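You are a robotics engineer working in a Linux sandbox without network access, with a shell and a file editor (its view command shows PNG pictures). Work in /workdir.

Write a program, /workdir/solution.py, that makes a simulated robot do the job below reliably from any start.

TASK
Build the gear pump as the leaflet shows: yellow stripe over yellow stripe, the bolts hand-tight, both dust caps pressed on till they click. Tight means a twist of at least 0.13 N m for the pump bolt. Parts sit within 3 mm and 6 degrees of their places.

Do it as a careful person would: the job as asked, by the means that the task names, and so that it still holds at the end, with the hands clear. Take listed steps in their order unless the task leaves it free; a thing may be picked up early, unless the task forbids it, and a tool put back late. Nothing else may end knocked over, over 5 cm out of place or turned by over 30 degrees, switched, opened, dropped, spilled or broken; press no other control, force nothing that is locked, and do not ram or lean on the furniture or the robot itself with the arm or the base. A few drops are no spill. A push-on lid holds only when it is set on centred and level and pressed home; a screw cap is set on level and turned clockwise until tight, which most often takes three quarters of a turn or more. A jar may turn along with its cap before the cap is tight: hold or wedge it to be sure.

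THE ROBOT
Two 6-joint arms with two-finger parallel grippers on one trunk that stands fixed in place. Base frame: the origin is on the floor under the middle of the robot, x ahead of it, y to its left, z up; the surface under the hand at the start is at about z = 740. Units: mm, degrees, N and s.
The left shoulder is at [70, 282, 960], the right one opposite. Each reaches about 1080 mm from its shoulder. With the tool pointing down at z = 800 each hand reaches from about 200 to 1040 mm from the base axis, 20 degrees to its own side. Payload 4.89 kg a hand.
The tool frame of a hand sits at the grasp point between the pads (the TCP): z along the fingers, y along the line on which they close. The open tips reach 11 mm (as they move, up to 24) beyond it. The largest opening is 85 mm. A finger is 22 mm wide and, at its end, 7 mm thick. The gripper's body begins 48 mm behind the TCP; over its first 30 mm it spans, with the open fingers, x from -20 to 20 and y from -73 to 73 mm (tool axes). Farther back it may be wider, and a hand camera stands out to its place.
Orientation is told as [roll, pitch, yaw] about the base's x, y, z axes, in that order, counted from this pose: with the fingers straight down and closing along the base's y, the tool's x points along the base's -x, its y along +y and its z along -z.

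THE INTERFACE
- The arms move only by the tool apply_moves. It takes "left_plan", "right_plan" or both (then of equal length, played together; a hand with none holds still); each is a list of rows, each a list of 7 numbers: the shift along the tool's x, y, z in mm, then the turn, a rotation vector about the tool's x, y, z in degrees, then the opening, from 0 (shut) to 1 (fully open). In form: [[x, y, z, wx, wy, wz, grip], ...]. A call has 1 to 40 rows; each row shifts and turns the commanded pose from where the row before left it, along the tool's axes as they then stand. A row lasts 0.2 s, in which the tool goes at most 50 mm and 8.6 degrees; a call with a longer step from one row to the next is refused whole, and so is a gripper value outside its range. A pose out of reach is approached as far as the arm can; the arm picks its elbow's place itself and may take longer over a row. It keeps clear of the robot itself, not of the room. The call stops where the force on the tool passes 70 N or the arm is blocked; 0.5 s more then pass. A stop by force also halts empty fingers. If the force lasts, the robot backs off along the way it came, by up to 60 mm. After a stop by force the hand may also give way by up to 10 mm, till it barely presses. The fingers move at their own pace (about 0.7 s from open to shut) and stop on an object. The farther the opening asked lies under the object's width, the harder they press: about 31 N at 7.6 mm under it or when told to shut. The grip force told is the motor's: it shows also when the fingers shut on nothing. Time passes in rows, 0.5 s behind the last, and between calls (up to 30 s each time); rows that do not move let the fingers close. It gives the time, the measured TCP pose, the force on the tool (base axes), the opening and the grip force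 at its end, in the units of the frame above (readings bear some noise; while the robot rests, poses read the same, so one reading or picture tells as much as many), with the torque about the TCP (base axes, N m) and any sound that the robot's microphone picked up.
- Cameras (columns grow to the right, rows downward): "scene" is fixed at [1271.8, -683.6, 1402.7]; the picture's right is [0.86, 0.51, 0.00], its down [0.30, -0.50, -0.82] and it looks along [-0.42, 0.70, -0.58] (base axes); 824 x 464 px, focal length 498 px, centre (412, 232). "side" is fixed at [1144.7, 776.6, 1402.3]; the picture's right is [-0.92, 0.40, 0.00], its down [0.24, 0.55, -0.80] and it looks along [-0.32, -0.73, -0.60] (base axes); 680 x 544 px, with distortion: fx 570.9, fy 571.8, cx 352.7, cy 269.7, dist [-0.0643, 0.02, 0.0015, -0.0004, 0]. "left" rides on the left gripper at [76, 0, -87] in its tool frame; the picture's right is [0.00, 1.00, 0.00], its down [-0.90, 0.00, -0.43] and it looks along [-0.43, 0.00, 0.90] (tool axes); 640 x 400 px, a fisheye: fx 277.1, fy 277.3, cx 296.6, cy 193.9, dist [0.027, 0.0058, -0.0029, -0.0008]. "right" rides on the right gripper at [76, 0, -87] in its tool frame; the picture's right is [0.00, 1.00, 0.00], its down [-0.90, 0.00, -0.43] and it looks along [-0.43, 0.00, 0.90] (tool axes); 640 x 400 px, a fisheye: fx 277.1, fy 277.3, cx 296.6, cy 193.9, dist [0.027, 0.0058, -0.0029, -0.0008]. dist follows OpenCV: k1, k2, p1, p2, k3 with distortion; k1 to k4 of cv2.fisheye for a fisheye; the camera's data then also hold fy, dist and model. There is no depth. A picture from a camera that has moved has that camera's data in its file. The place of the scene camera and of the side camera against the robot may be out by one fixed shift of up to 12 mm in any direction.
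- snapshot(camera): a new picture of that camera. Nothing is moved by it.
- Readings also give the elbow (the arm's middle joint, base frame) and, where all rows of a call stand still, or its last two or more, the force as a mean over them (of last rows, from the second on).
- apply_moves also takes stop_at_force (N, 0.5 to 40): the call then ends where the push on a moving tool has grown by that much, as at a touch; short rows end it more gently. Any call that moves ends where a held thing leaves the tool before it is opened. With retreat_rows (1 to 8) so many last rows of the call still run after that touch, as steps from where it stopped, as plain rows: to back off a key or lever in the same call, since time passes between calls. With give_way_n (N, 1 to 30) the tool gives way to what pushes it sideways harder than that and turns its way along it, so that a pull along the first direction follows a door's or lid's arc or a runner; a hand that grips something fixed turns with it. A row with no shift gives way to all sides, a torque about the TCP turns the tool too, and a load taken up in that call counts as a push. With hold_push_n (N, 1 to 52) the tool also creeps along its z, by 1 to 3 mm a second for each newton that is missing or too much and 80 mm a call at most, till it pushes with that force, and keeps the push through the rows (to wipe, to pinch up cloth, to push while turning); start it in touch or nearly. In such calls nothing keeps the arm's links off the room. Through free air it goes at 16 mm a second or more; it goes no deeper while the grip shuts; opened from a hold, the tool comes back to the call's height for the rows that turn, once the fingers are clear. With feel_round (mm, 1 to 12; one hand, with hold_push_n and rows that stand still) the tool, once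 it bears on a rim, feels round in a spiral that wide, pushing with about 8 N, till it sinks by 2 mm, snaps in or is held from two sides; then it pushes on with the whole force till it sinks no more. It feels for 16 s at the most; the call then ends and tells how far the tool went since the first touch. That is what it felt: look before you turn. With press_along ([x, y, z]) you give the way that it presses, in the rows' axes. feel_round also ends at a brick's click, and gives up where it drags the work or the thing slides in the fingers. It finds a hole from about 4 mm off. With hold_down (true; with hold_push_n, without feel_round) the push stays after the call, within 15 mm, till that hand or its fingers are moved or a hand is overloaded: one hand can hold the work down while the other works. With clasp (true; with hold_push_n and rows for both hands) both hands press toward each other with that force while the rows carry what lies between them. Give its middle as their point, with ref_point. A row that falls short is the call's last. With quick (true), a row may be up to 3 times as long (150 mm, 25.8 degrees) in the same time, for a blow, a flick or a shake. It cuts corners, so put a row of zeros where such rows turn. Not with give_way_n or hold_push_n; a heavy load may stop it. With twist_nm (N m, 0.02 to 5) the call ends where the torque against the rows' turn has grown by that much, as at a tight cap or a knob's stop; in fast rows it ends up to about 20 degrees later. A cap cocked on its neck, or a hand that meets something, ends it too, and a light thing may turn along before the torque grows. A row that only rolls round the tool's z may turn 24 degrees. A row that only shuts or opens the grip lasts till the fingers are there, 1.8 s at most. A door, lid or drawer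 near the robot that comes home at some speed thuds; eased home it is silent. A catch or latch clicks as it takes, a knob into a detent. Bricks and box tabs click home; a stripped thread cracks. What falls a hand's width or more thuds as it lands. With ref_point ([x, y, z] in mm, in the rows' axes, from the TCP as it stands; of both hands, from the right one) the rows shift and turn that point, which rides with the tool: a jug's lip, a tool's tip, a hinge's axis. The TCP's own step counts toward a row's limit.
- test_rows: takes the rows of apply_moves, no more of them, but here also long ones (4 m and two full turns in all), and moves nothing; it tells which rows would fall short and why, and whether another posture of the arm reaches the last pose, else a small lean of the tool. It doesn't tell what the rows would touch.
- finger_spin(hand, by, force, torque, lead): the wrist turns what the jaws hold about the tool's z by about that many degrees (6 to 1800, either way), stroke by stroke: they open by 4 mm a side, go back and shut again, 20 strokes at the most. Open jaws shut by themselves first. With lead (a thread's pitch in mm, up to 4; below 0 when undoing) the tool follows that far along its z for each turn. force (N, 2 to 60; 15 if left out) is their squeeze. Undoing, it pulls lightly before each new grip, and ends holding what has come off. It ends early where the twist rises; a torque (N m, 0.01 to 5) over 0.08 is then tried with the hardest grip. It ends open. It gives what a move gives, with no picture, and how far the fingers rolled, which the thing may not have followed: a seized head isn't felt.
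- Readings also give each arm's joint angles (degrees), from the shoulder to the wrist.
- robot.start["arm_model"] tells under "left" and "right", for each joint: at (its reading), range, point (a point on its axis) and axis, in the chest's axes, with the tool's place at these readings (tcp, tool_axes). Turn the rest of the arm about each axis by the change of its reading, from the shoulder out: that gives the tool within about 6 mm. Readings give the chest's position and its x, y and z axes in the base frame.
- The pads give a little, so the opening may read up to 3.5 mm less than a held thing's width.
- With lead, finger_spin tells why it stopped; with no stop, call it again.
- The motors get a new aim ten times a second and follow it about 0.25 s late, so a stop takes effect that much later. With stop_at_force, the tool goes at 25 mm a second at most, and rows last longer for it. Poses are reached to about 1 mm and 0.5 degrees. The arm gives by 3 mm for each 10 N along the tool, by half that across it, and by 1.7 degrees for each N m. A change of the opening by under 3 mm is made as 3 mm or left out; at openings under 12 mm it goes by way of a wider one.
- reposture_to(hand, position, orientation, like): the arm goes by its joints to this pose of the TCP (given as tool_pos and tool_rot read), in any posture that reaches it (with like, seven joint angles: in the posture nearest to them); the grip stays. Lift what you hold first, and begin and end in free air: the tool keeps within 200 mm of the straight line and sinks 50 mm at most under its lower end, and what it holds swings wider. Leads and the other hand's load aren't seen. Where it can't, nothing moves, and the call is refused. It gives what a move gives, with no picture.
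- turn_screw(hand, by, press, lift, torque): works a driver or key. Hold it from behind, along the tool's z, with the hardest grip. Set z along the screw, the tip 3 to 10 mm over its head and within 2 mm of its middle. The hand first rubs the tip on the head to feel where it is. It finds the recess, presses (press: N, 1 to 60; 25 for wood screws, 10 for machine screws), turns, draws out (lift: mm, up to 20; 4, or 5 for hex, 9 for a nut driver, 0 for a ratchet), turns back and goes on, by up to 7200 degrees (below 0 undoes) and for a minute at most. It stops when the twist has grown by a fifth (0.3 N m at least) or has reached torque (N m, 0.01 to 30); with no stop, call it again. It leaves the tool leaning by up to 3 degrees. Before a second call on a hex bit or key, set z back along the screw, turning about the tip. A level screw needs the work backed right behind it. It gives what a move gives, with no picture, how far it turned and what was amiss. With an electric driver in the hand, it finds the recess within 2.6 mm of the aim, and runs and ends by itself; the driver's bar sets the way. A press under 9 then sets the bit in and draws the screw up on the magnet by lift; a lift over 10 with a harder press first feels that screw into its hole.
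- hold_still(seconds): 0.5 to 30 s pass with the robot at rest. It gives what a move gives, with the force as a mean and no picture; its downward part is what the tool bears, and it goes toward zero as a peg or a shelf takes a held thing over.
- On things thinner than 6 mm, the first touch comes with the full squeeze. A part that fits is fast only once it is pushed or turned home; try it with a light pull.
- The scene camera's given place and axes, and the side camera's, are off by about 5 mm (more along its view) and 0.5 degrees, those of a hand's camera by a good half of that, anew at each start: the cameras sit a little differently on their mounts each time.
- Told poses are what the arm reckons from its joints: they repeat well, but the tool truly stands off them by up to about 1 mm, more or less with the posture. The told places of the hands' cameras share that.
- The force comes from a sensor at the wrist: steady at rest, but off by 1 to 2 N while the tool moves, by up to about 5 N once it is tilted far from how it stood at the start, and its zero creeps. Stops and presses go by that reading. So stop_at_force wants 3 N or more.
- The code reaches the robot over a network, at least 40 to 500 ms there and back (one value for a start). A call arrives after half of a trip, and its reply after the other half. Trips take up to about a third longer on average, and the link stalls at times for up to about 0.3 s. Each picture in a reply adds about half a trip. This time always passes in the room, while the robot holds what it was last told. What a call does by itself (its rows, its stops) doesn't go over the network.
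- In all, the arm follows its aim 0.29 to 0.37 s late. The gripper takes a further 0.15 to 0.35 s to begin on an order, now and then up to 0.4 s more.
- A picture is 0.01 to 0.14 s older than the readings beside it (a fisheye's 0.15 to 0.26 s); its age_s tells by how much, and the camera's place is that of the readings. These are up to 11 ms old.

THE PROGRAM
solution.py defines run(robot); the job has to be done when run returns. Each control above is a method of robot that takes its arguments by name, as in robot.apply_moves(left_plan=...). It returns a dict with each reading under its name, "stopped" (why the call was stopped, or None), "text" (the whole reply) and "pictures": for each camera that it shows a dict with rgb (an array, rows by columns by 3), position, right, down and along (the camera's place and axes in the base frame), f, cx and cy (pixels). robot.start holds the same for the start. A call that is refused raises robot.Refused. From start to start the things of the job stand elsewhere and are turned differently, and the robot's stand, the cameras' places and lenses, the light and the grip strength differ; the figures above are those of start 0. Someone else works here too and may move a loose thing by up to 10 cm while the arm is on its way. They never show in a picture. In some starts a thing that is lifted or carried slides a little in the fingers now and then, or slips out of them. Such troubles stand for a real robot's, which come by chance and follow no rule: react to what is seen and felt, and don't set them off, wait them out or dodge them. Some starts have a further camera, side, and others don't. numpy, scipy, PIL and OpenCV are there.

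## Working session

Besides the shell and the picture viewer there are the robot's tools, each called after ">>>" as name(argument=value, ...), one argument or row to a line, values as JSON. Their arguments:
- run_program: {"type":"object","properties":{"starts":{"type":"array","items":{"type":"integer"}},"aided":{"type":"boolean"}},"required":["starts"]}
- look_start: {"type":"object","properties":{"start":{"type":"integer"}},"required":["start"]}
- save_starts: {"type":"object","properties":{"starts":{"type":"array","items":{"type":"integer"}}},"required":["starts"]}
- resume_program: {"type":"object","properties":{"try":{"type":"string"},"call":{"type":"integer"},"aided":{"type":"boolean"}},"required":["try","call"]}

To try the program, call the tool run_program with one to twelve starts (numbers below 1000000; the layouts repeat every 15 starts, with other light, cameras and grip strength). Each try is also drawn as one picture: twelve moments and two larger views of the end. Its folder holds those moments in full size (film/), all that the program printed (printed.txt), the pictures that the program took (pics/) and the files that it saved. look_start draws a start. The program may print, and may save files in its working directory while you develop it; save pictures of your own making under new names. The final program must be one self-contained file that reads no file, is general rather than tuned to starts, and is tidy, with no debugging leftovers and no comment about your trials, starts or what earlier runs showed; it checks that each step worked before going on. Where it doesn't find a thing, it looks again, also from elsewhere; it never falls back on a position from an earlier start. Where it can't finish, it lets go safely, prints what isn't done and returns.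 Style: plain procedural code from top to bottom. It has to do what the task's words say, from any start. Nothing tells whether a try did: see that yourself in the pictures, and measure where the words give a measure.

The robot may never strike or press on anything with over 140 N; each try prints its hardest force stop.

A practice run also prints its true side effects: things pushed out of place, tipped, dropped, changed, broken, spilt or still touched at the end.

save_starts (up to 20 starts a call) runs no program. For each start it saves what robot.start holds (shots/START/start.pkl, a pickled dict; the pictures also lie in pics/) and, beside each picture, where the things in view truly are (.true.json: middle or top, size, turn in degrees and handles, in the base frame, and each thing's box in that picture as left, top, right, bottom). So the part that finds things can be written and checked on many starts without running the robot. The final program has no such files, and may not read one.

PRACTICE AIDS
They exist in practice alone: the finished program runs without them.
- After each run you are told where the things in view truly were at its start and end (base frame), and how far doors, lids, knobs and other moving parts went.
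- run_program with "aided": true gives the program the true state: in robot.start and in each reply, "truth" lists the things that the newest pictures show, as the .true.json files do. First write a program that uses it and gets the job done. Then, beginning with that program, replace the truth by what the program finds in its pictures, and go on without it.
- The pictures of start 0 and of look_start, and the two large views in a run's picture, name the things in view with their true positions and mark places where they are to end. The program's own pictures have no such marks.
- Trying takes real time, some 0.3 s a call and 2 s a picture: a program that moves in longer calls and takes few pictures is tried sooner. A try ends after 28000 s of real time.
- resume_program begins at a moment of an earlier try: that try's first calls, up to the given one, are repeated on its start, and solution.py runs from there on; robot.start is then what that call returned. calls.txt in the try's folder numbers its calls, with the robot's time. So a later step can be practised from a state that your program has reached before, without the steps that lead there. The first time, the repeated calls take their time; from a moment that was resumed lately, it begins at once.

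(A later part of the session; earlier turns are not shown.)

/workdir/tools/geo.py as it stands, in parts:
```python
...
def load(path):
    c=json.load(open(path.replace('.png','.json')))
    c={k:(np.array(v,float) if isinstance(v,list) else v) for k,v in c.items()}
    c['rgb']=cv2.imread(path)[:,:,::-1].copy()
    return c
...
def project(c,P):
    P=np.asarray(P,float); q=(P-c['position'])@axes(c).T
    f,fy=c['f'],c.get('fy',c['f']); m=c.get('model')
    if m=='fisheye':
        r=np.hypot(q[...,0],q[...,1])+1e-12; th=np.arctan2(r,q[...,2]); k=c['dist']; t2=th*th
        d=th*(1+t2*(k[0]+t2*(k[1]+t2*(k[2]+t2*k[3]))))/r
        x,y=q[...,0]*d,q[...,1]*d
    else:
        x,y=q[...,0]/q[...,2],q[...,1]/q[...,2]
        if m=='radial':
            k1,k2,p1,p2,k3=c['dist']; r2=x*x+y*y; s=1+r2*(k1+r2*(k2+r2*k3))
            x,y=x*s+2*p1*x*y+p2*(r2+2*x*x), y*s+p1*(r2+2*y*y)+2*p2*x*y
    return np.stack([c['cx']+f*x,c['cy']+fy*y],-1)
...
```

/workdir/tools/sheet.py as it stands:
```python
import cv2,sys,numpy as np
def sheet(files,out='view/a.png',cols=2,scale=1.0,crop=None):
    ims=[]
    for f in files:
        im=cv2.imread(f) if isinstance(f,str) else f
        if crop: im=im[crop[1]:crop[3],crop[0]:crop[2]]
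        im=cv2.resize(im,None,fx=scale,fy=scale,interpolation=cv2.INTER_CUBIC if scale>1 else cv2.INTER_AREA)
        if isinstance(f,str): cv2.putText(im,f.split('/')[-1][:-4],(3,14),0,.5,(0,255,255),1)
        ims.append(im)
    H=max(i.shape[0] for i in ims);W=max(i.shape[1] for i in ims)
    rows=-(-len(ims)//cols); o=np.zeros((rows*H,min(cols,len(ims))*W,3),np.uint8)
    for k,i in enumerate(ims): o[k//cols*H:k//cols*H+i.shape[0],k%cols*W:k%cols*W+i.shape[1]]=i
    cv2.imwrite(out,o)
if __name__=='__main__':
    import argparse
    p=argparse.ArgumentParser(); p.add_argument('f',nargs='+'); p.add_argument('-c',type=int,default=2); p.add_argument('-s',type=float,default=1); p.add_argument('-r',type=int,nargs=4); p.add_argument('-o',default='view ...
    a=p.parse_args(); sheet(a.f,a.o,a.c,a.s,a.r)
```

View /workdir/view/a.png

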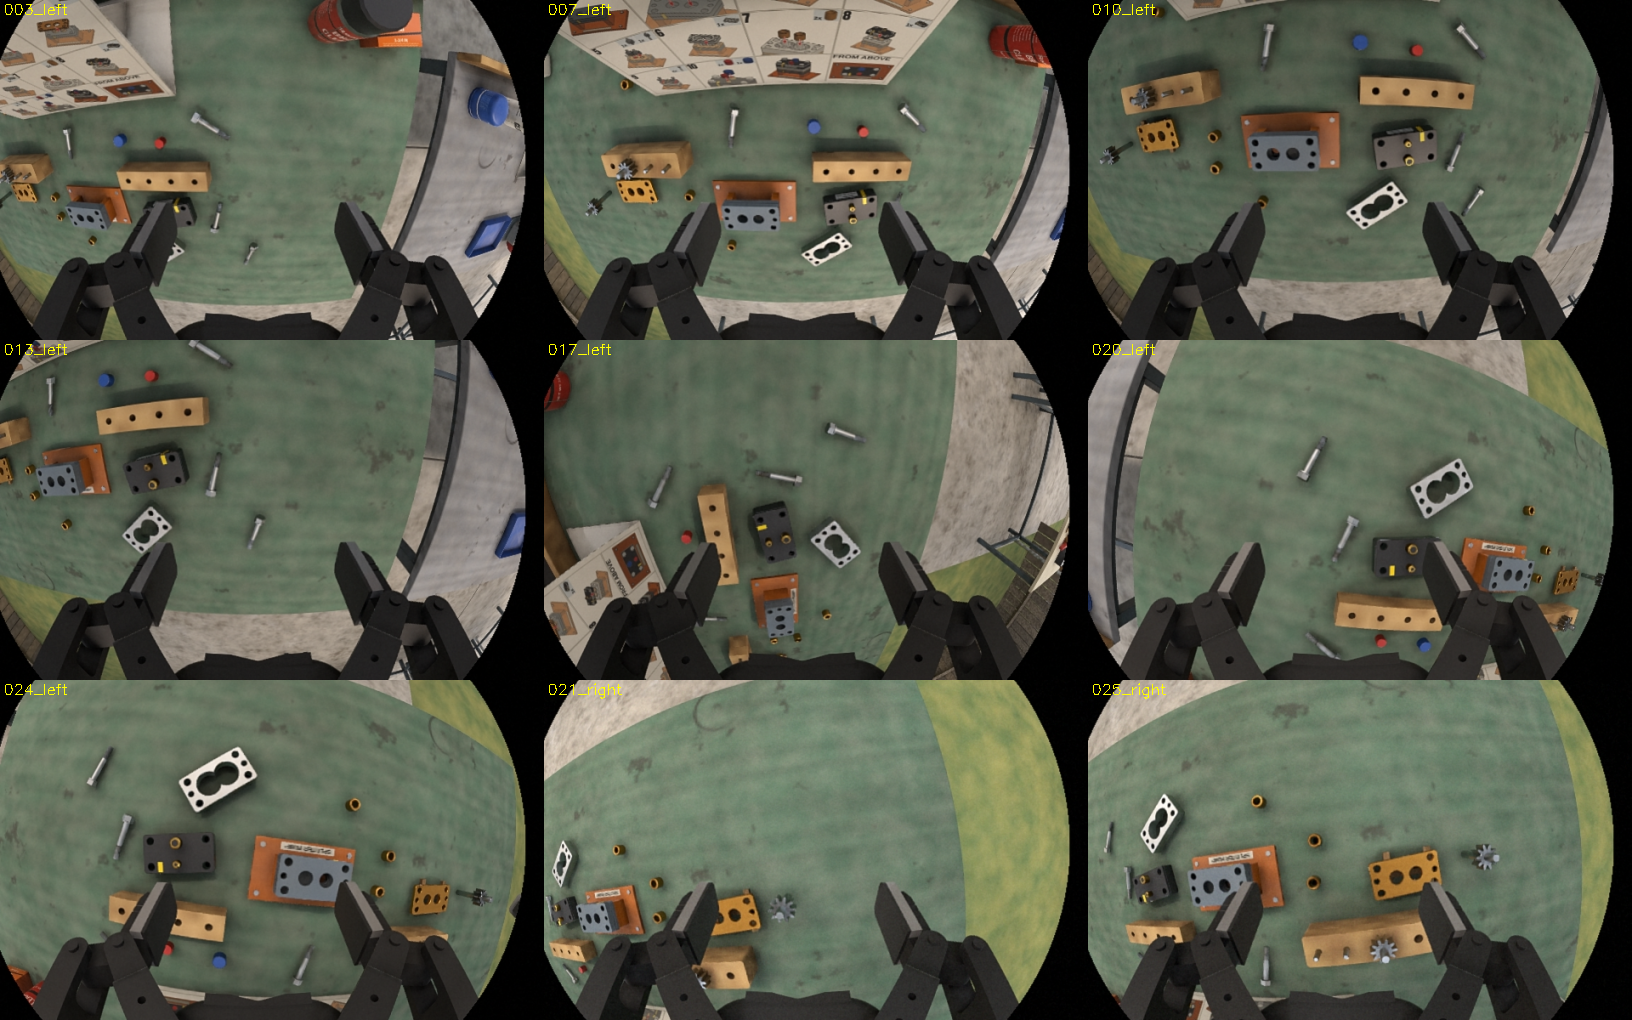

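>>> run_program(
  starts=[0,2,3,4,6,7,8,10,11,12,13,14],
  aided=true,
)

```text
start 0: the program ran to its end; ended at 26 s after 22 calls; force stops 0; side effects: none; picture: runs/006_start0/film.png
truly, at the start (base frame, mm): bronze bushing middle [739.0, -76.0, 750.0], turned -115.0 degrees; bronze bushing middle [863.0, -404.0, 750.0], turned 4.0 degrees; bronze bushing middle [977.0, -185.0, 750.0], turned 53.0 degrees; bronze bushing middle [686.0, -258.0, 750.0], turned 57.0 degrees; dowel pin middle [750.0, -181.0, 799.0], turned 90.0 degrees; dowel pin middle [750.0, -141.0, 799.0], turned 90.0 degrees; drive gear middle [740.0, 52.0, 790.0], turned 132.0 degrees; idler gear middle [750.0, -231.0, 813.0], turned 90.0 degrees; wear plate middle [841.0, -288.0, 753.0], turned 89.0 degrees; gear housing middle [950.0, 172.0, 751.0], turned 123.0 degrees; pump cover middle [940.0, 342.0, 761.0], turned 95.0 degrees; blue dust cap middle [628.0, 307.0, 749.0], turned -109.0 degrees; red dust cap middle [758.0, -11.0, 749.0], turned -148.0 degrees; pump bolt middle [680.0, 207.0, 747.0], turned -177.0 degrees; pump bolt middle [852.0, 314.0, 747.0], turned -1.0 degrees; pump bolt middle [971.0, 54.0, 747.0], turned -9.0 degrees
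truly, at the end (base frame, mm): bronze bushing middle [739.0, -76.0, 750.0], turned -115.0 degrees; bronze bushing middle [863.0, -404.0, 750.0], turned 4.0 degrees; bronze bushing middle [977.0, -185.0, 750.0], turned 53.0 degrees; bronze bushing middle [686.0, -258.0, 750.0], turned 57.0 degrees; dowel pin middle [750.0, -181.0, 799.0], turned 90.0 degrees; dowel pin middle [750.0, -141.0, 799.0], turned 90.0 degrees; drive gear middle [740.0, 52.0, 790.0], turned 132.0 degrees; idler gear middle [750.0, -231.0, 813.0], turned 90.0 degrees; wear plate middle [841.0, -288.0, 753.0], turned 89.0 degrees; gear housing middle [950.0, 172.0, 751.0], turned 123.0 degrees; pump cover middle [940.0, 342.0, 761.0], turned 95.0 degrees; blue dust cap middle [628.0, 307.0, 749.0], turned -109.0 degrees; red dust cap middle [758.0, -11.0, 749.0], turned -148.0 degrees; pump bolt middle [680.0, 207.0, 747.0], turned -177.0 degrees; pump bolt middle [852.0, 314.0, 747.0], turned -1.0 degrees; pump bolt middle [971.0, 54.0, 747.0], turned -9.0 degrees

start 2: the program ran to its end; ended at 19 s after 22 calls; force stops 0; side effects: none; picture: runs/006_start2/film.png
truly, at the start (base frame, mm): bronze bushing middle [662.0, -75.0, 750.0], turned 160.0 degrees; bronze bushing middle [952.0, -58.0, 750.0], turned -50.0 degrees; bronze bushing middle [653.0, 231.0, 750.0], turned -148.0 degrees; bronze bushing middle [848.0, 49.0, 750.0], turned -133.0 degrees; dowel pin middle [950.0, 81.0, 799.0], turned -90.0 degrees; dowel pin middle [950.0, 41.0, 799.0], turned -90.0 degrees; drive gear middle [710.0, 338.0, 790.0], turned 172.0 degrees; idler gear middle [950.0, 131.0, 813.0], turned -90.0 degrees; wear plate middle [863.0, 196.0, 753.0], turned -89.0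 degrees; gear housing middle [684.0, -244.0, 751.0], turned 122.0 degrees; pump cover middle [1009.0, -453.0, 761.0], turned 117.0 degrees; blue dust cap middle [859.0, -333.0, 749.0], turned -137.0 degrees; red dust cap middle [797.0, -326.0, 749.0], turned 92.0 degrees; pump bolt middle [871.0, -1.0, 747.0], turned 91.0 degrees; pump bolt middle [821.0, -260.0, 747.0], turned -94.0 degrees; pump bolt middle [791.0, -418.0, 747.0], turned 174.0 degrees
truly, at the end (base frame, mm): bronze bushing middle [662.0, -75.0, 750.0], turned 160.0 degrees; bronze bushing middle [952.0, -58.0, 750.0], turned -50.0 degrees; bronze bushing middle [653.0, 231.0, 750.0], turned -148.0 degrees; bronze bushing middle [848.0, 49.0, 750.0], turned -133.0 degrees; dowel pin middle [950.0, 81.0, 799.0], turned -90.0 degrees; dowel pin middle [950.0, 41.0, 799.0], turned -90.0 degrees; drive gear middle [710.0, 338.0, 790.0], turned 172.0 degrees; idler gear middle [950.0, 131.0, 813.0], turned -90.0 degrees; wear plate middle [863.0, 196.0, 753.0], turned -89.0 degrees; gear housing middle [684.0, -244.0, 751.0], turned 122.0 degrees; pump cover middle [1009.0, -453.0, 761.0], turned 117.0 degrees; blue dust cap middle [859.0, -333.0, 749.0], turned -137.0 degrees; red dust cap middle [797.0, -326.0, 749.0], turned 92.0 degrees; pump bolt middle [871.0, -1.0, 747.0], turned 91.0 degrees; pump bolt middle [821.0, -260.0, 747.0], turned -94.0 degrees; pump bolt middle [791.0, -418.0, 747.0], turned 174.0 degrees

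start 3: the program ran to its end; ended at 27 s after 22 calls; force stops 0; side effects: none; picture: runs/006_start3/film.png
truly, at the start (base frame, mm): bronze bushing middle [852.0, -271.0, 750.0], turned 69.0 degrees; bronze bushing middle [1103.0, -200.0, 750.0], turned 123.0 degrees; bronze bushing middle [804.0, -29.0, 750.0], turned -103.0 degrees; bronze bushing middle [676.0, -105.0, 750.0], turned 165.0 degrees; dowel pin middle [750.0, -81.0, 799.0], turned 90.0 degrees; dowel pin middle [750.0, -41.0, 799.0], turned 90.0 degrees; drive gear middle [896.0, -51.0, 790.0], turned 72.0 degrees; idler gear middle [750.0, -131.0, 813.0], turned 90.0 degrees; wear plate middle [838.0, -186.0, 753.0], turned 96.0 degrees; gear housing middle [1035.0, 166.0, 751.0], turned 63.0 degrees; pump cover middle [970.0, 506.0, 761.0], turned -46.0 degrees; blue dust cap middle [836.0, 273.0, 749.0], turned 51.0 degrees; red dust cap middle [720.0, 290.0, 749.0], turned 103.0 degrees; pump bolt middle [750.0, 123.0, 747.0], turned -165.0 degrees; pump bolt middle [769.0, 208.0, 747.0], turned 71.0 degrees; pump bolt middle [724.0, 30.0, 747.0], turned -93.0 degrees
truly, at the end (base frame, mm): bronze bushing middle [852.0, -271.0, 750.0], turned 69.0 degrees; bronze bushing middle [1103.0, -200.0, 750.0], turned 123.0 degrees; bronze bushing middle [804.0, -29.0, 750.0], turned -103.0 degrees; bronze bushing middle [676.0, -105.0, 750.0], turned 165.0 degrees; dowel pin middle [750.0, -81.0, 799.0], turned 90.0 degrees; dowel pin middle [750.0, -41.0, 799.0], turned 90.0 degrees; drive gear middle [896.0, -51.0, 790.0], turned 72.0 degrees; idler gear middle [750.0, -131.0, 813.0], turned 90.0 degrees; wear plate middle [838.0, -186.0, 753.0], turned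 96.0 degrees; gear housing middle [1035.0, 166.0, 751.0], turned 63.0 degrees; pump cover middle [970.0, 506.0, 761.0], turned -46.0 degrees; blue dust cap middle [836.0, 273.0, 749.0], turned 51.0 degrees; red dust cap middle [720.0, 290.0, 749.0], turned 103.0 degrees; pump bolt middle [750.0, 123.0, 747.0], turned -165.0 degrees; pump bolt middle [769.0, 208.0, 747.0], turned 71.0 degrees; pump bolt middle [724.0, 30.0, 747.0], turned -93.0 degrees

start 4: the program ran to its end; ended at 21 s after 22 calls; force stops 0; side effects: none; picture: runs/006_start4/film.png
truly, at the start (base frame, mm): bronze bushing middle [907.0, 105.0, 750.0], turned -91.0 degrees; bronze bushing middle [1033.0, 229.0, 750.0], turned 85.0 degrees; bronze bushing middle [940.0, 360.0, 750.0], turned 32.0 degrees; bronze bushing middle [780.0, 269.0, 750.0], turned -116.0 degrees; dowel pin middle [950.0, 181.0, 799.0], turned -90.0 degrees; dowel pin middle [950.0, 141.0, 799.0], turned -90.0 degrees; drive gear middle [818.0, 156.0, 790.0], turned 70.0 degrees; idler gear middle [950.0, 231.0, 813.0], turned -90.0 degrees; wear plate middle [865.0, 295.0, 753.0], turned -85.0 degrees; gear housing middle [739.0, -197.0, 751.0], turned -31.0 degrees; pump cover middle [1062.0, -323.0, 761.0], turned -90.0 degrees; blue dust cap middle [775.0, -290.0, 749.0], turned -84.0 degrees; red dust cap middle [751.0, -46.0, 749.0], turned 179.0 degrees; pump bolt middle [838.0, -154.0, 747.0], turned 24.0 degrees; pump bolt middle [988.0, 32.0, 747.0], turned 12.0 degrees; pump bolt middle [792.0, -388.0, 747.0], turned -98.0 degrees
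truly, at the end (base frame, mm): bronze bushing middle [907.0, 105.0, 750.0], turned -91.0 degrees; bronze bushing middle [1033.0, 229.0, 750.0], turned 85.0 degrees; bronze bushing middle [940.0, 360.0, 750.0], turned 32.0 degrees; bronze bushing middle [780.0, 269.0, 750.0], turned -116.0 degrees; dowel pin middle [950.0, 181.0, 799.0], turned -90.0 degrees; dowel pin middle [950.0, 141.0, 799.0], turned -90.0 degrees; drive gear middle [818.0, 156.0, 790.0], turned 70.0 degrees; idler gear middle [950.0, 231.0, 813.0], turned -90.0 degrees; wear plate middle [865.0, 295.0, 753.0], turned -85.0 degrees; gear housing middle [739.0, -197.0, 751.0], turned -31.0 degrees; pump cover middle [1062.0, -323.0, 761.0], turned -90.0 degrees; blue dust cap middle [775.0, -290.0, 749.0], turned -84.0 degrees; red dust cap middle [751.0, -46.0, 749.0], turned 179.0 degrees; pump bolt middle [838.0, -154.0, 747.0], turned 24.0 degrees; pump bolt middle [988.0, 32.0, 747.0], turned 12.0 degrees; pump bolt middle [792.0, -388.0, 747.0], turned -98.0 degrees

start 6: the program ran to its end; ended at 19 s after 22 calls; force stops 0; side effects: none; picture: runs/006_start6/film.png
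truly, at the start (base frame, mm): bronze bushing middle [612.0, -270.0, 750.0], turned 121.0 degrees; bronze bushing middle [935.0, -238.0, 750.0], turned -169.0 degrees; bronze bushing middle [686.0, -256.0, 750.0], turned -173.0 degrees; bronze bushing middle [742.0, -68.0, 750.0], turned -171.0 degrees; dowel pin middle [750.0, -181.0, 799.0], turned 90.0 degrees; dowel pin middle [750.0, -141.0, 799.0], turned 90.0 degrees; drive gear middle [698.0, -149.0, 790.0], turned 71.0 degrees; idler gear middle [750.0, -231.0, 813.0], turned 90.0 degrees; wear plate middle [838.0, -290.0, 753.0], turned 90.0 degrees; gear housing middle [1053.0, -93.0, 751.0], turned -27.0 degrees; pump cover middle [865.0, 383.0, 761.0], turned 80.0 degrees; blue dust cap middle [732.0, -24.0, 749.0], turned 123.0 degrees; red dust cap middle [716.0, 240.0, 749.0], turned -109.0 degrees; pump bolt middle [940.0, 98.0, 747.0], turned -156.0 degrees; pump bolt middle [686.0, 50.0, 747.0], turned 169.0 degrees; pump bolt middle [1025.0, 253.0, 747.0], turned 53.0 degrees
truly, at the end (base frame, mm): bronze bushing middle [612.0, -270.0, 750.0], turned 121.0 degrees; bronze bushing middle [935.0, -238.0, 750.0], turned -169.0 degrees; bronze bushing middle [686.0, -256.0, 750.0], turned -173.0 degrees; bronze bushing middle [742.0, -68.0, 750.0], turned -171.0 degrees; dowel pin middle [750.0, -181.0, 799.0], turned 90.0 degrees; dowel pin middle [750.0, -141.0, 799.0], turned 90.0 degrees; drive gear middle [698.0, -149.0, 790.0], turned 71.0 degrees; idler gear middle [750.0, -231.0, 813.0], turned 90.0 degrees; wear plate middle [838.0, -290.0, 753.0], turned 90.0 degrees; gear housing middle [1053.0, -93.0, 751.0], turned -27.0 degrees; pump cover middle [865.0, 383.0, 761.0], turned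 80.0 degrees; blue dust cap middle [732.0, -24.0, 749.0], turned 123.0 degrees; red dust cap middle [716.0, 240.0, 749.0], turned -109.0 degrees; pump bolt middle [940.0, 98.0, 747.0], turned -156.0 degrees; pump bolt middle [686.0, 50.0, 747.0], turned 169.0 degrees; pump bolt middle [1025.0, 253.0, 747.0], turned 53.0 degrees

start 7: the program ran to its end; ended at 22 s after 22 calls; force stops 0; side effects: none; picture: runs/006_start7/film.png
truly, at the start (base frame, mm): bronze bushing middle [658.0, -216.0, 750.0], turned -32.0 degrees; bronze bushing middle [752.0, -165.0, 750.0], turned -18.0 degrees; bronze bushing middle [691.0, -162.0, 750.0], turned 4.0 degrees; bronze bushing middle [863.0, -234.0, 750.0], turned 175.0 degrees; dowel pin middle [750.0, -281.0, 799.0], turned 90.0 degrees; dowel pin middle [750.0, -241.0, 799.0], turned 90.0 degrees; drive gear middle [917.0, -184.0, 790.0], turned 29.0 degrees; idler gear middle [750.0, -331.0, 813.0], turned 90.0 degrees; wear plate middle [838.0, -389.0, 753.0], turned 86.0 degrees; gear housing middle [981.0, 1.0, 751.0], turned 139.0 degrees; pump cover middle [903.0, 193.0, 761.0], turned -59.0 degrees; blue dust cap middle [925.0, 100.0, 749.0], turned -111.0 degrees; red dust cap middle [688.0, 150.0, 749.0], turned -18.0 degrees; pump bolt middle [938.0, -268.0, 747.0], turned -5.0 degrees; pump bolt middle [782.0, -60.0, 747.0], turned 124.0 degrees; pump bolt middle [689.0, -66.0, 747.0], turned 57.0 degrees
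truly, at the end (base frame, mm): bronze bushing middle [658.0, -216.0, 750.0], turned -32.0 degrees; bronze bushing middle [752.0, -165.0, 750.0], turned -18.0 degrees; bronze bushing middle [691.0, -162.0, 750.0], turned 4.0 degrees; bronze bushing middle [863.0, -234.0, 750.0], turned 175.0 degrees; dowel pin middle [750.0, -281.0, 799.0], turned 90.0 degrees; dowel pin middle [750.0, -241.0, 799.0], turned 90.0 degrees; drive gear middle [917.0, -184.0, 790.0], turned 29.0 degrees; idler gear middle [750.0, -331.0, 813.0], turned 90.0 degrees; wear plate middle [838.0, -389.0, 753.0], turned 86.0 degrees; gear housing middle [981.0, 1.0, 751.0], turned 139.0 degrees; pump cover middle [903.0, 193.0, 761.0], turned -59.0 degrees; blue dust cap middle [925.0, 100.0, 749.0], turned -111.0 degrees; red dust cap middle [688.0, 150.0, 749.0], turned -18.0 degrees; pump bolt middle [938.0, -268.0, 747.0], turned -5.0 degrees; pump bolt middle [782.0, -60.0, 747.0], turned 124.0 degrees; pump bolt middle [689.0, -66.0, 747.0], turned 57.0 degrees

start 8: the program ran to its end; ended at 23 s after 22 calls; force stops 0; side effects: none; picture: runs/006_start8/film.png
truly, at the start (base frame, mm): bronze bushing middle [791.0, -154.0, 750.0], turned 46.0 degrees; bronze bushing middle [689.0, -204.0, 750.0], turned -35.0 degrees; bronze bushing middle [1005.0, -158.0, 750.0], turned -70.0 degrees; bronze bushing middle [604.0, -339.0, 750.0], turned -23.0 degrees; dowel pin middle [750.0, -281.0, 799.0], turned 90.0 degrees; dowel pin middle [750.0, -241.0, 799.0], turned 90.0 degrees; drive gear middle [894.0, -250.0, 790.0], turned -96.0 degrees; idler gear middle [750.0, -331.0, 813.0], turned 90.0 degrees; wear plate middle [838.0, -390.0, 753.0],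 turned 90.0 degrees; gear housing middle [1008.0, -71.0, 751.0], turned 153.0 degrees; pump cover middle [806.0, 302.0, 761.0], turned 132.0 degrees; blue dust cap middle [879.0, 49.0, 749.0], turned 152.0 degrees; red dust cap middle [719.0, 214.0, 749.0], turned -154.0 degrees; pump bolt middle [768.0, -102.0, 747.0], turned -95.0 degrees; pump bolt middle [877.0, 104.0, 747.0], turned 60.0 degrees; pump bolt middle [705.0, 30.0, 747.0], turned 152.0 degrees
truly, at the end (base frame, mm): bronze bushing middle [791.0, -154.0, 750.0], turned 46.0 degrees; bronze bushing middle [689.0, -204.0, 750.0], turned -35.0 degrees; bronze bushing middle [1005.0, -158.0, 750.0], turned -70.0 degrees; bronze bushing middle [604.0, -339.0, 750.0], turned -23.0 degrees; dowel pin middle [750.0, -281.0, 799.0], turned 90.0 degrees; dowel pin middle [750.0, -241.0, 799.0], turned 90.0 degrees; drive gear middle [894.0, -250.0, 790.0], turned -96.0 degrees; idler gear middle [750.0, -331.0, 813.0], turned 90.0 degrees; wear plate middle [838.0, -390.0, 753.0], turned 90.0 degrees; gear housing middle [1008.0, -71.0, 751.0], turned 153.0 degrees; pump cover middle [806.0, 302.0, 761.0], turned 132.0 degrees; blue dust cap middle [879.0, 49.0, 749.0], turned 152.0 degrees; red dust cap middle [719.0, 214.0, 749.0], turned -154.0 degrees; pump bolt middle [768.0, -102.0, 747.0], turned -95.0 degrees; pump bolt middle [877.0, 104.0, 747.0], turned 60.0 degrees; pump bolt middle [705.0, 30.0, 747.0], turned 152.0 degrees

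start 10: the program ran to its end; ended at 24 s after 22 calls; force stops 0; side effects: none; picture: runs/006_start10/film.png
truly, at the start (base frame, mm): bronze bushing middle [587.0, 274.0, 750.0], turned -6.0 degrees; bronze bushing middle [964.0, 185.0, 750.0], turned 91.0 degrees; bronze bushing middle [844.0, 269.0, 750.0], turned 71.0 degrees; bronze bushing middle [646.0, 171.0, 750.0], turned 153.0 degrees; dowel pin middle [950.0, 281.0, 799.0], turned -90.0 degrees; dowel pin middle [950.0, 241.0, 799.0], turned -90.0 degrees; drive gear middle [744.0, 237.0, 790.0], turned -23.0 degrees; idler gear middle [950.0, 331.0, 813.0], turned -90.0 degrees; wear plate middle [862.0, 390.0, 753.0], turned -90.0 degrees; gear housing middle [651.0, -37.0, 751.0], turned 53.0 degrees; pump cover middle [775.0, -218.0, 761.0], turned -36.0 degrees; blue dust cap middle [982.0, 82.0, 749.0], turned -76.0 degrees; red dust cap middle [802.0, -108.0, 749.0], turned 0.0 degrees; pump bolt middle [1015.0, -122.0, 747.0], turned 96.0 degrees; pump bolt middle [1017.0, -361.0, 747.0], turned -73.0 degrees; pump bolt middle [894.0, -244.0, 747.0], turned 40.0 degrees
truly, at the end (base frame, mm): bronze bushing middle [587.0, 274.0, 750.0], turned -6.0 degrees; bronze bushing middle [964.0, 185.0, 750.0], turned 91.0 degrees; bronze bushing middle [844.0, 269.0, 750.0], turned 71.0 degrees; bronze bushing middle [646.0, 171.0, 750.0], turned 153.0 degrees; dowel pin middle [950.0, 281.0, 799.0], turned -90.0 degrees; dowel pin middle [950.0, 241.0, 799.0], turned -90.0 degrees; drive gear middle [744.0, 237.0, 790.0], turned -23.0 degrees; idler gear middle [950.0, 331.0, 813.0], turned -90.0 degrees; wear plate middle [862.0, 390.0, 753.0], turned -90.0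 degrees; gear housing middle [651.0, -37.0, 751.0], turned 53.0 degrees; pump cover middle [775.0, -218.0, 761.0], turned -36.0 degrees; blue dust cap middle [982.0, 82.0, 749.0], turned -76.0 degrees; red dust cap middle [802.0, -108.0, 749.0], turned 0.0 degrees; pump bolt middle [1015.0, -122.0, 747.0], turned 96.0 degrees; pump bolt middle [1017.0, -361.0, 747.0], turned -73.0 degrees; pump bolt middle [894.0, -244.0, 747.0], turned 40.0 degrees

start 11: the program ran to its end; ended at 20 s after 22 calls; force stops 0; side effects: none; picture: runs/006_start11/film.png
truly, at the start (base frame, mm): bronze bushing middle [905.0, -125.0, 750.0], turned 75.0 degrees; bronze bushing middle [770.0, -17.0, 750.0], turned -22.0 degrees; bronze bushing middle [1035.0, -103.0, 750.0], turned 11.0 degrees; bronze bushing middle [665.0, -67.0, 750.0], turned 13.0 degrees; dowel pin middle [750.0, -181.0, 799.0], turned 90.0 degrees; dowel pin middle [750.0, -141.0, 799.0], turned 90.0 degrees; drive gear middle [845.0, -155.0, 790.0], turned 92.0 degrees; idler gear middle [750.0, -231.0, 813.0], turned 90.0 degrees; wear plate middle [835.0, -294.0, 753.0], turned 90.0 degrees; gear housing middle [969.0, 223.0, 751.0], turned 80.0 degrees; pump cover middle [1032.0, 42.0, 761.0], turned 93.0 degrees; blue dust cap middle [833.0, 158.0, 749.0], turned -52.0 degrees; red dust cap middle [896.0, 271.0, 749.0], turned -100.0 degrees; pump bolt middle [996.0, 442.0, 747.0], turned 115.0 degrees; pump bolt middle [727.0, 190.0, 747.0], turned 136.0 degrees; pump bolt middle [686.0, 219.0, 747.0], turned 175.0 degrees
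truly, at the end (base frame, mm): bronze bushing middle [905.0, -125.0, 750.0], turned 75.0 degrees; bronze bushing middle [770.0, -17.0, 750.0], turned -22.0 degrees; bronze bushing middle [1035.0, -103.0, 750.0], turned 11.0 degrees; bronze bushing middle [665.0, -67.0, 750.0], turned 13.0 degrees; dowel pin middle [750.0, -181.0, 799.0], turned 90.0 degrees; dowel pin middle [750.0, -141.0, 799.0], turned 90.0 degrees; drive gear middle [845.0, -155.0, 790.0], turned 92.0 degrees; idler gear middle [750.0, -231.0, 813.0], turned 90.0 degrees; wear plate middle [835.0, -294.0, 753.0], turned 90.0 degrees; gear housing middle [969.0, 223.0, 751.0], turned 80.0 degrees; pump cover middle [1032.0, 42.0, 761.0], turned 93.0 degrees; blue dust cap middle [833.0, 158.0, 749.0], turned -52.0 degrees; red dust cap middle [896.0, 271.0, 749.0], turned -100.0 degrees; pump bolt middle [996.0, 442.0, 747.0], turned 115.0 degrees; pump bolt middle [727.0, 190.0, 747.0], turned 136.0 degrees; pump bolt middle [686.0, 219.0, 747.0], turned 175.0 degrees

start 12: the program ran to its end; ended at 21 s after 22 calls; force stops 0; side effects: none; picture: runs/006_start12/film.png
truly, at the start (base frame, mm): bronze bushing middle [728.0, -366.0, 750.0], turned -90.0 degrees; bronze bushing middle [983.0, -103.0, 750.0], turned -145.0 degrees; bronze bushing middle [991.0, 40.0, 750.0], turned -176.0 degrees; bronze bushing middle [857.0, -157.0, 750.0], turned 113.0 degrees; dowel pin middle [750.0, -181.0, 799.0], turned 90.0 degrees; dowel pin middle [750.0, -141.0, 799.0], turned 90.0 degrees; drive gear middle [748.0, -65.0, 790.0], turned 69.0 degrees; idler gear middle [750.0, -231.0, 813.0], turned 90.0 degrees; wear plate middle [839.0, -285.0, 753.0], turned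 84.0 degrees; gear housing middle [908.0, 124.0, 751.0], turned -179.0 degrees; pump cover middle [1002.0, 324.0, 761.0], turned 88.0 degrees; blue dust cap middle [769.0, 48.0, 749.0], turned -141.0 degrees; red dust cap middle [886.0, 198.0, 749.0], turned 91.0 degrees; pump bolt middle [737.0, 317.0, 747.0], turned -147.0 degrees; pump bolt middle [721.0, 19.0, 747.0], turned 156.0 degrees; pump bolt middle [701.0, 182.0, 747.0], turned 154.0 degrees
truly, at the end (base frame, mm): bronze bushing middle [728.0, -366.0, 750.0], turned -90.0 degrees; bronze bushing middle [983.0, -103.0, 750.0], turned -145.0 degrees; bronze bushing middle [991.0, 40.0, 750.0], turned -176.0 degrees; bronze bushing middle [857.0, -157.0, 750.0], turned 113.0 degrees; dowel pin middle [750.0, -181.0, 799.0], turned 90.0 degrees; dowel pin middle [750.0, -141.0, 799.0], turned 90.0 degrees; drive gear middle [748.0, -65.0, 790.0], turned 69.0 degrees; idler gear middle [750.0, -231.0, 813.0], turned 90.0 degrees; wear plate middle [839.0, -285.0, 753.0], turned 84.0 degrees; gear housing middle [908.0, 124.0, 751.0], turned -179.0 degrees; pump cover middle [1002.0, 324.0, 761.0], turned 88.0 degrees; blue dust cap middle [769.0, 48.0, 749.0], turned -141.0 degrees; red dust cap middle [886.0, 198.0, 749.0], turned 91.0 degrees; pump bolt middle [737.0, 317.0, 747.0], turned -147.0 degrees; pump bolt middle [721.0, 19.0, 747.0], turned 156.0 degrees; pump bolt middle [701.0, 182.0, 747.0], turned 154.0 degrees

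start 13: the program ran to its end; ended at 24 s after 22 calls; force stops 0; side effects: none; picture: runs/006_start13/film.png
truly, at the start (base frame, mm): bronze bushing middle [774.0, 321.0, 750.0], turned -161.0 degrees; bronze bushing middle [810.0, 244.0, 750.0], turned -59.0 degrees; bronze bushing middle [753.0, 212.0, 750.0], turned 160.0 degrees; bronze bushing middle [706.0, 128.0, 750.0], turned -166.0 degrees; dowel pin middle [950.0, 281.0, 799.0], turned -90.0 degrees; dowel pin middle [950.0, 241.0, 799.0], turned -90.0 degrees; drive gear middle [626.0, 166.0, 790.0], turned 102.0 degrees; idler gear middle [950.0, 331.0, 813.0], turned -90.0 degrees; wear plate middle [864.0, 398.0, 753.0], turned -93.0 degrees; gear housing middle [663.0, 5.0, 751.0], turned 95.0 degrees; pump cover middle [1025.0, -333.0, 761.0], turned -94.0 degrees; blue dust cap middle [735.0, 1.0, 749.0], turned 97.0 degrees; red dust cap middle [759.0, -364.0, 749.0], turned -133.0 degrees; pump bolt middle [822.0, -127.0, 747.0], turned -55.0 degrees; pump bolt middle [829.0, -50.0, 747.0], turned -97.0 degrees; pump bolt middle [864.0, -381.0, 747.0], turned -77.0 degrees
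truly, at the end (base frame, mm): bronze bushing middle [774.0, 321.0, 750.0], turned -161.0 degrees; bronze bushing middle [810.0, 244.0, 750.0], turned -59.0 degrees; bronze bushing middle [753.0, 212.0, 750.0], turned 160.0 degrees; bronze bushing middle [706.0, 128.0, 750.0], turned -166.0 degrees; dowel pin middle [950.0, 281.0, 799.0], turned -90.0 degrees; dowel pin middle [950.0, 241.0, 799.0], turned -90.0 degrees; drive gear middle [626.0, 166.0, 790.0], turned 102.0 degrees; idler gear middle [950.0, 331.0, 813.0], turned -90.0 degrees; wear plate middle [864.0, 398.0, 753.0], turned -93.0 degrees; gear housing middle [663.0, 5.0, 751.0], turned 95.0 degrees; pump cover middle [1025.0, -333.0, 761.0], turned -94.0 degrees; blue dust cap middle [735.0, 1.0, 749.0], turned 97.0 degrees; red dust cap middle [759.0, -364.0, 749.0], turned -133.0 degrees; pump bolt middle [822.0, -127.0, 747.0], turned -55.0 degrees; pump bolt middle [829.0, -50.0, 747.0], turned -97.0 degrees; pump bolt middle [864.0, -381.0, 747.0], turned -77.0 degrees

start 14: the program ran to its end; ended at 22 s after 22 calls; force stops 0; side effects: none; picture: runs/006_start14/film.png
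truly, at the start (base frame, mm): bronze bushing middle [722.0, 186.0, 750.0], turned 81.0 degrees; bronze bushing middle [940.0, -194.0, 750.0], turned 92.0 degrees; bronze bushing middle [1045.0, -240.0, 750.0], turned 49.0 degrees; bronze bushing middle [871.0, -196.0, 750.0], turned 132.0 degrees; dowel pin middle [750.0, -181.0, 799.0], turned 90.0 degrees; dowel pin middle [750.0, -141.0, 799.0], turned 90.0 degrees; drive gear middle [746.0, -33.0, 790.0], turned 177.0 degrees; idler gear middle [750.0, -231.0, 813.0], turned 90.0 degrees; wear plate middle [838.0, -290.0, 753.0], turned 90.0 degrees; gear housing middle [941.0, 151.0, 751.0], turned -51.0 degrees; pump cover middle [995.0, 290.0, 761.0], turned -68.0 degrees; blue dust cap middle [823.0, 239.0, 749.0], turned 74.0 degrees; red dust cap middle [699.0, 129.0, 749.0], turned -31.0 degrees; pump bolt middle [691.0, 355.0, 747.0], turned -48.0 degrees; pump bolt middle [684.0, 54.0, 747.0], turned -135.0 degrees; pump bolt middle [1007.0, 28.0, 747.0], turned 82.0 degrees
truly, at the end (base frame, mm): bronze bushing middle [722.0, 186.0, 750.0], turned 81.0 degrees; bronze bushing middle [940.0, -194.0, 750.0], turned 92.0 degrees; bronze bushing middle [1045.0, -240.0, 750.0], turned 49.0 degrees; bronze bushing middle [871.0, -196.0, 750.0], turned 132.0 degrees; dowel pin middle [750.0, -181.0, 799.0], turned 90.0 degrees; dowel pin middle [750.0, -141.0, 799.0], turned 90.0 degrees; drive gear middle [746.0, -33.0, 790.0], turned 177.0 degrees; idler gear middle [750.0, -231.0, 813.0], turned 90.0 degrees; wear plate middle [838.0, -290.0, 753.0], turned 90.0 degrees; gear housing middle [941.0, 151.0, 751.0], turned -51.0 degrees; pump cover middle [995.0, 290.0, 761.0], turned -68.0 degrees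; blue dust cap middle [823.0, 239.0, 749.0], turned 74.0 degrees; red dust cap middle [699.0, 129.0, 749.0], turned -31.0 degrees; pump bolt middle [691.0, 355.0, 747.0], turned -48.0 degrees; pump bolt middle [684.0, 54.0, 747.0], turned -135.0 degrees; pump bolt middle [1007.0, 28.0, 747.0], turned 82.0 degrees
```

```bash
cd /workdir; mkdir -p data; for d in runs/005_* runs/006_*; do s=${d##*start}; ln -sfn ../$d data/survey$s; done
cd tools; python3 - <<'E'
from geo import *
from sheet import sheet
import glob
out=[]
for s in range(15):
    fs=sorted(glob.glob(f'../data/survey{s}/pics/*.png'))
    A=s in (0,1,6,11,12,14,3,7,8,9)
    ims=[]
    for f in fs:
        if 'scene' in f or 'side' in f: continue
        c=load(f)
        xs=np.arange(380,1330,3.);ys=np.arange(-800,800,3.); X,Y=np.meshgrid(xs,ys,indexing='ij'); P=np.stack([X,Y,740+0*X],-1)
        uv=project(c,P).astype(np.float32); im=cv2.remap(c['rgb'],uv[...,0],uv[...,1],cv2.INTER_LINEAR).astype(float)
        d=P-c['position']; w=(-d[...,2]/np.linalg.norm(d,axis=-1))**12
        ok=(uv[...,1]>2)&(np.hypot(uv[...,0]-297,uv[...,1]-194)<305)&(uv[...,0]>0)&((uv[...,1]<232)|((abs(uv[...,0]-297)<75)&(uv[...,1]<350)))
        ims.append((im,w*ok))
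    W=np.array([w for _,w in ims]); k=W.argmax(0); o=np.take_along_axis(np.array([i for i,_ in ims]),k[None,...,None],0)[0]*(W.max(0)>0)[...,None]
    o=o.astype(np.uint8)[:,:,::-1].copy(); cv2.putText(o,str(s),(5,20),0,.7,(0,255,255),2); out.append(o)
sheet(out,out='../view/a.png',cols=3)
E
```

```text
(no output)
```

View /workdir/view/a.png

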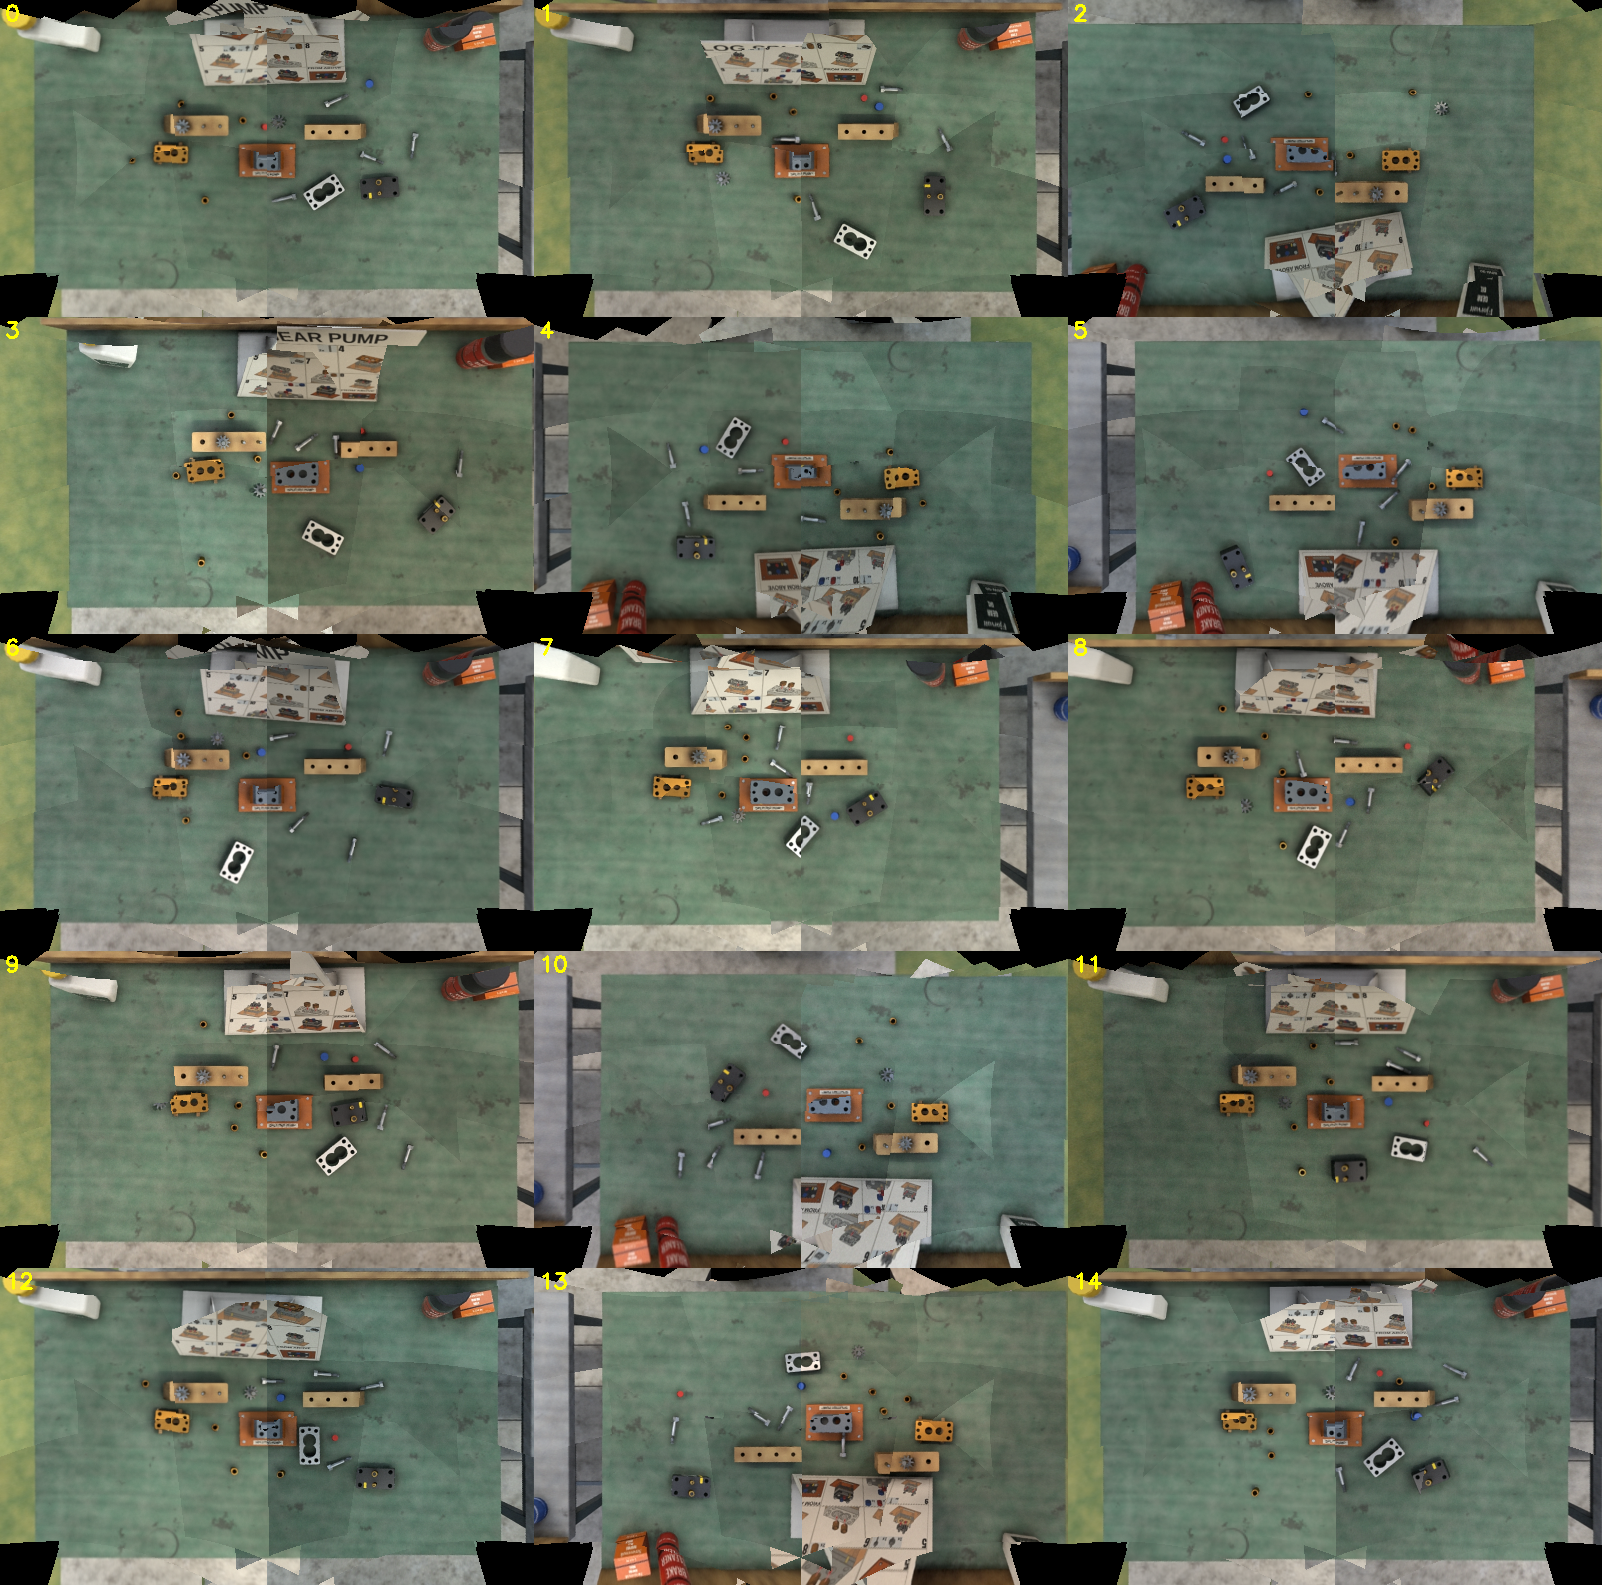

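```bash
cd /workdir
python3 tools/sheet.py runs/003_start0/pics/005_left.png data/survey8/pics/003_left.png data/survey3/pics/004_right.png data/survey3/pics/003_left.png -c 2 -s 1.25
```

```text
(no output)
```

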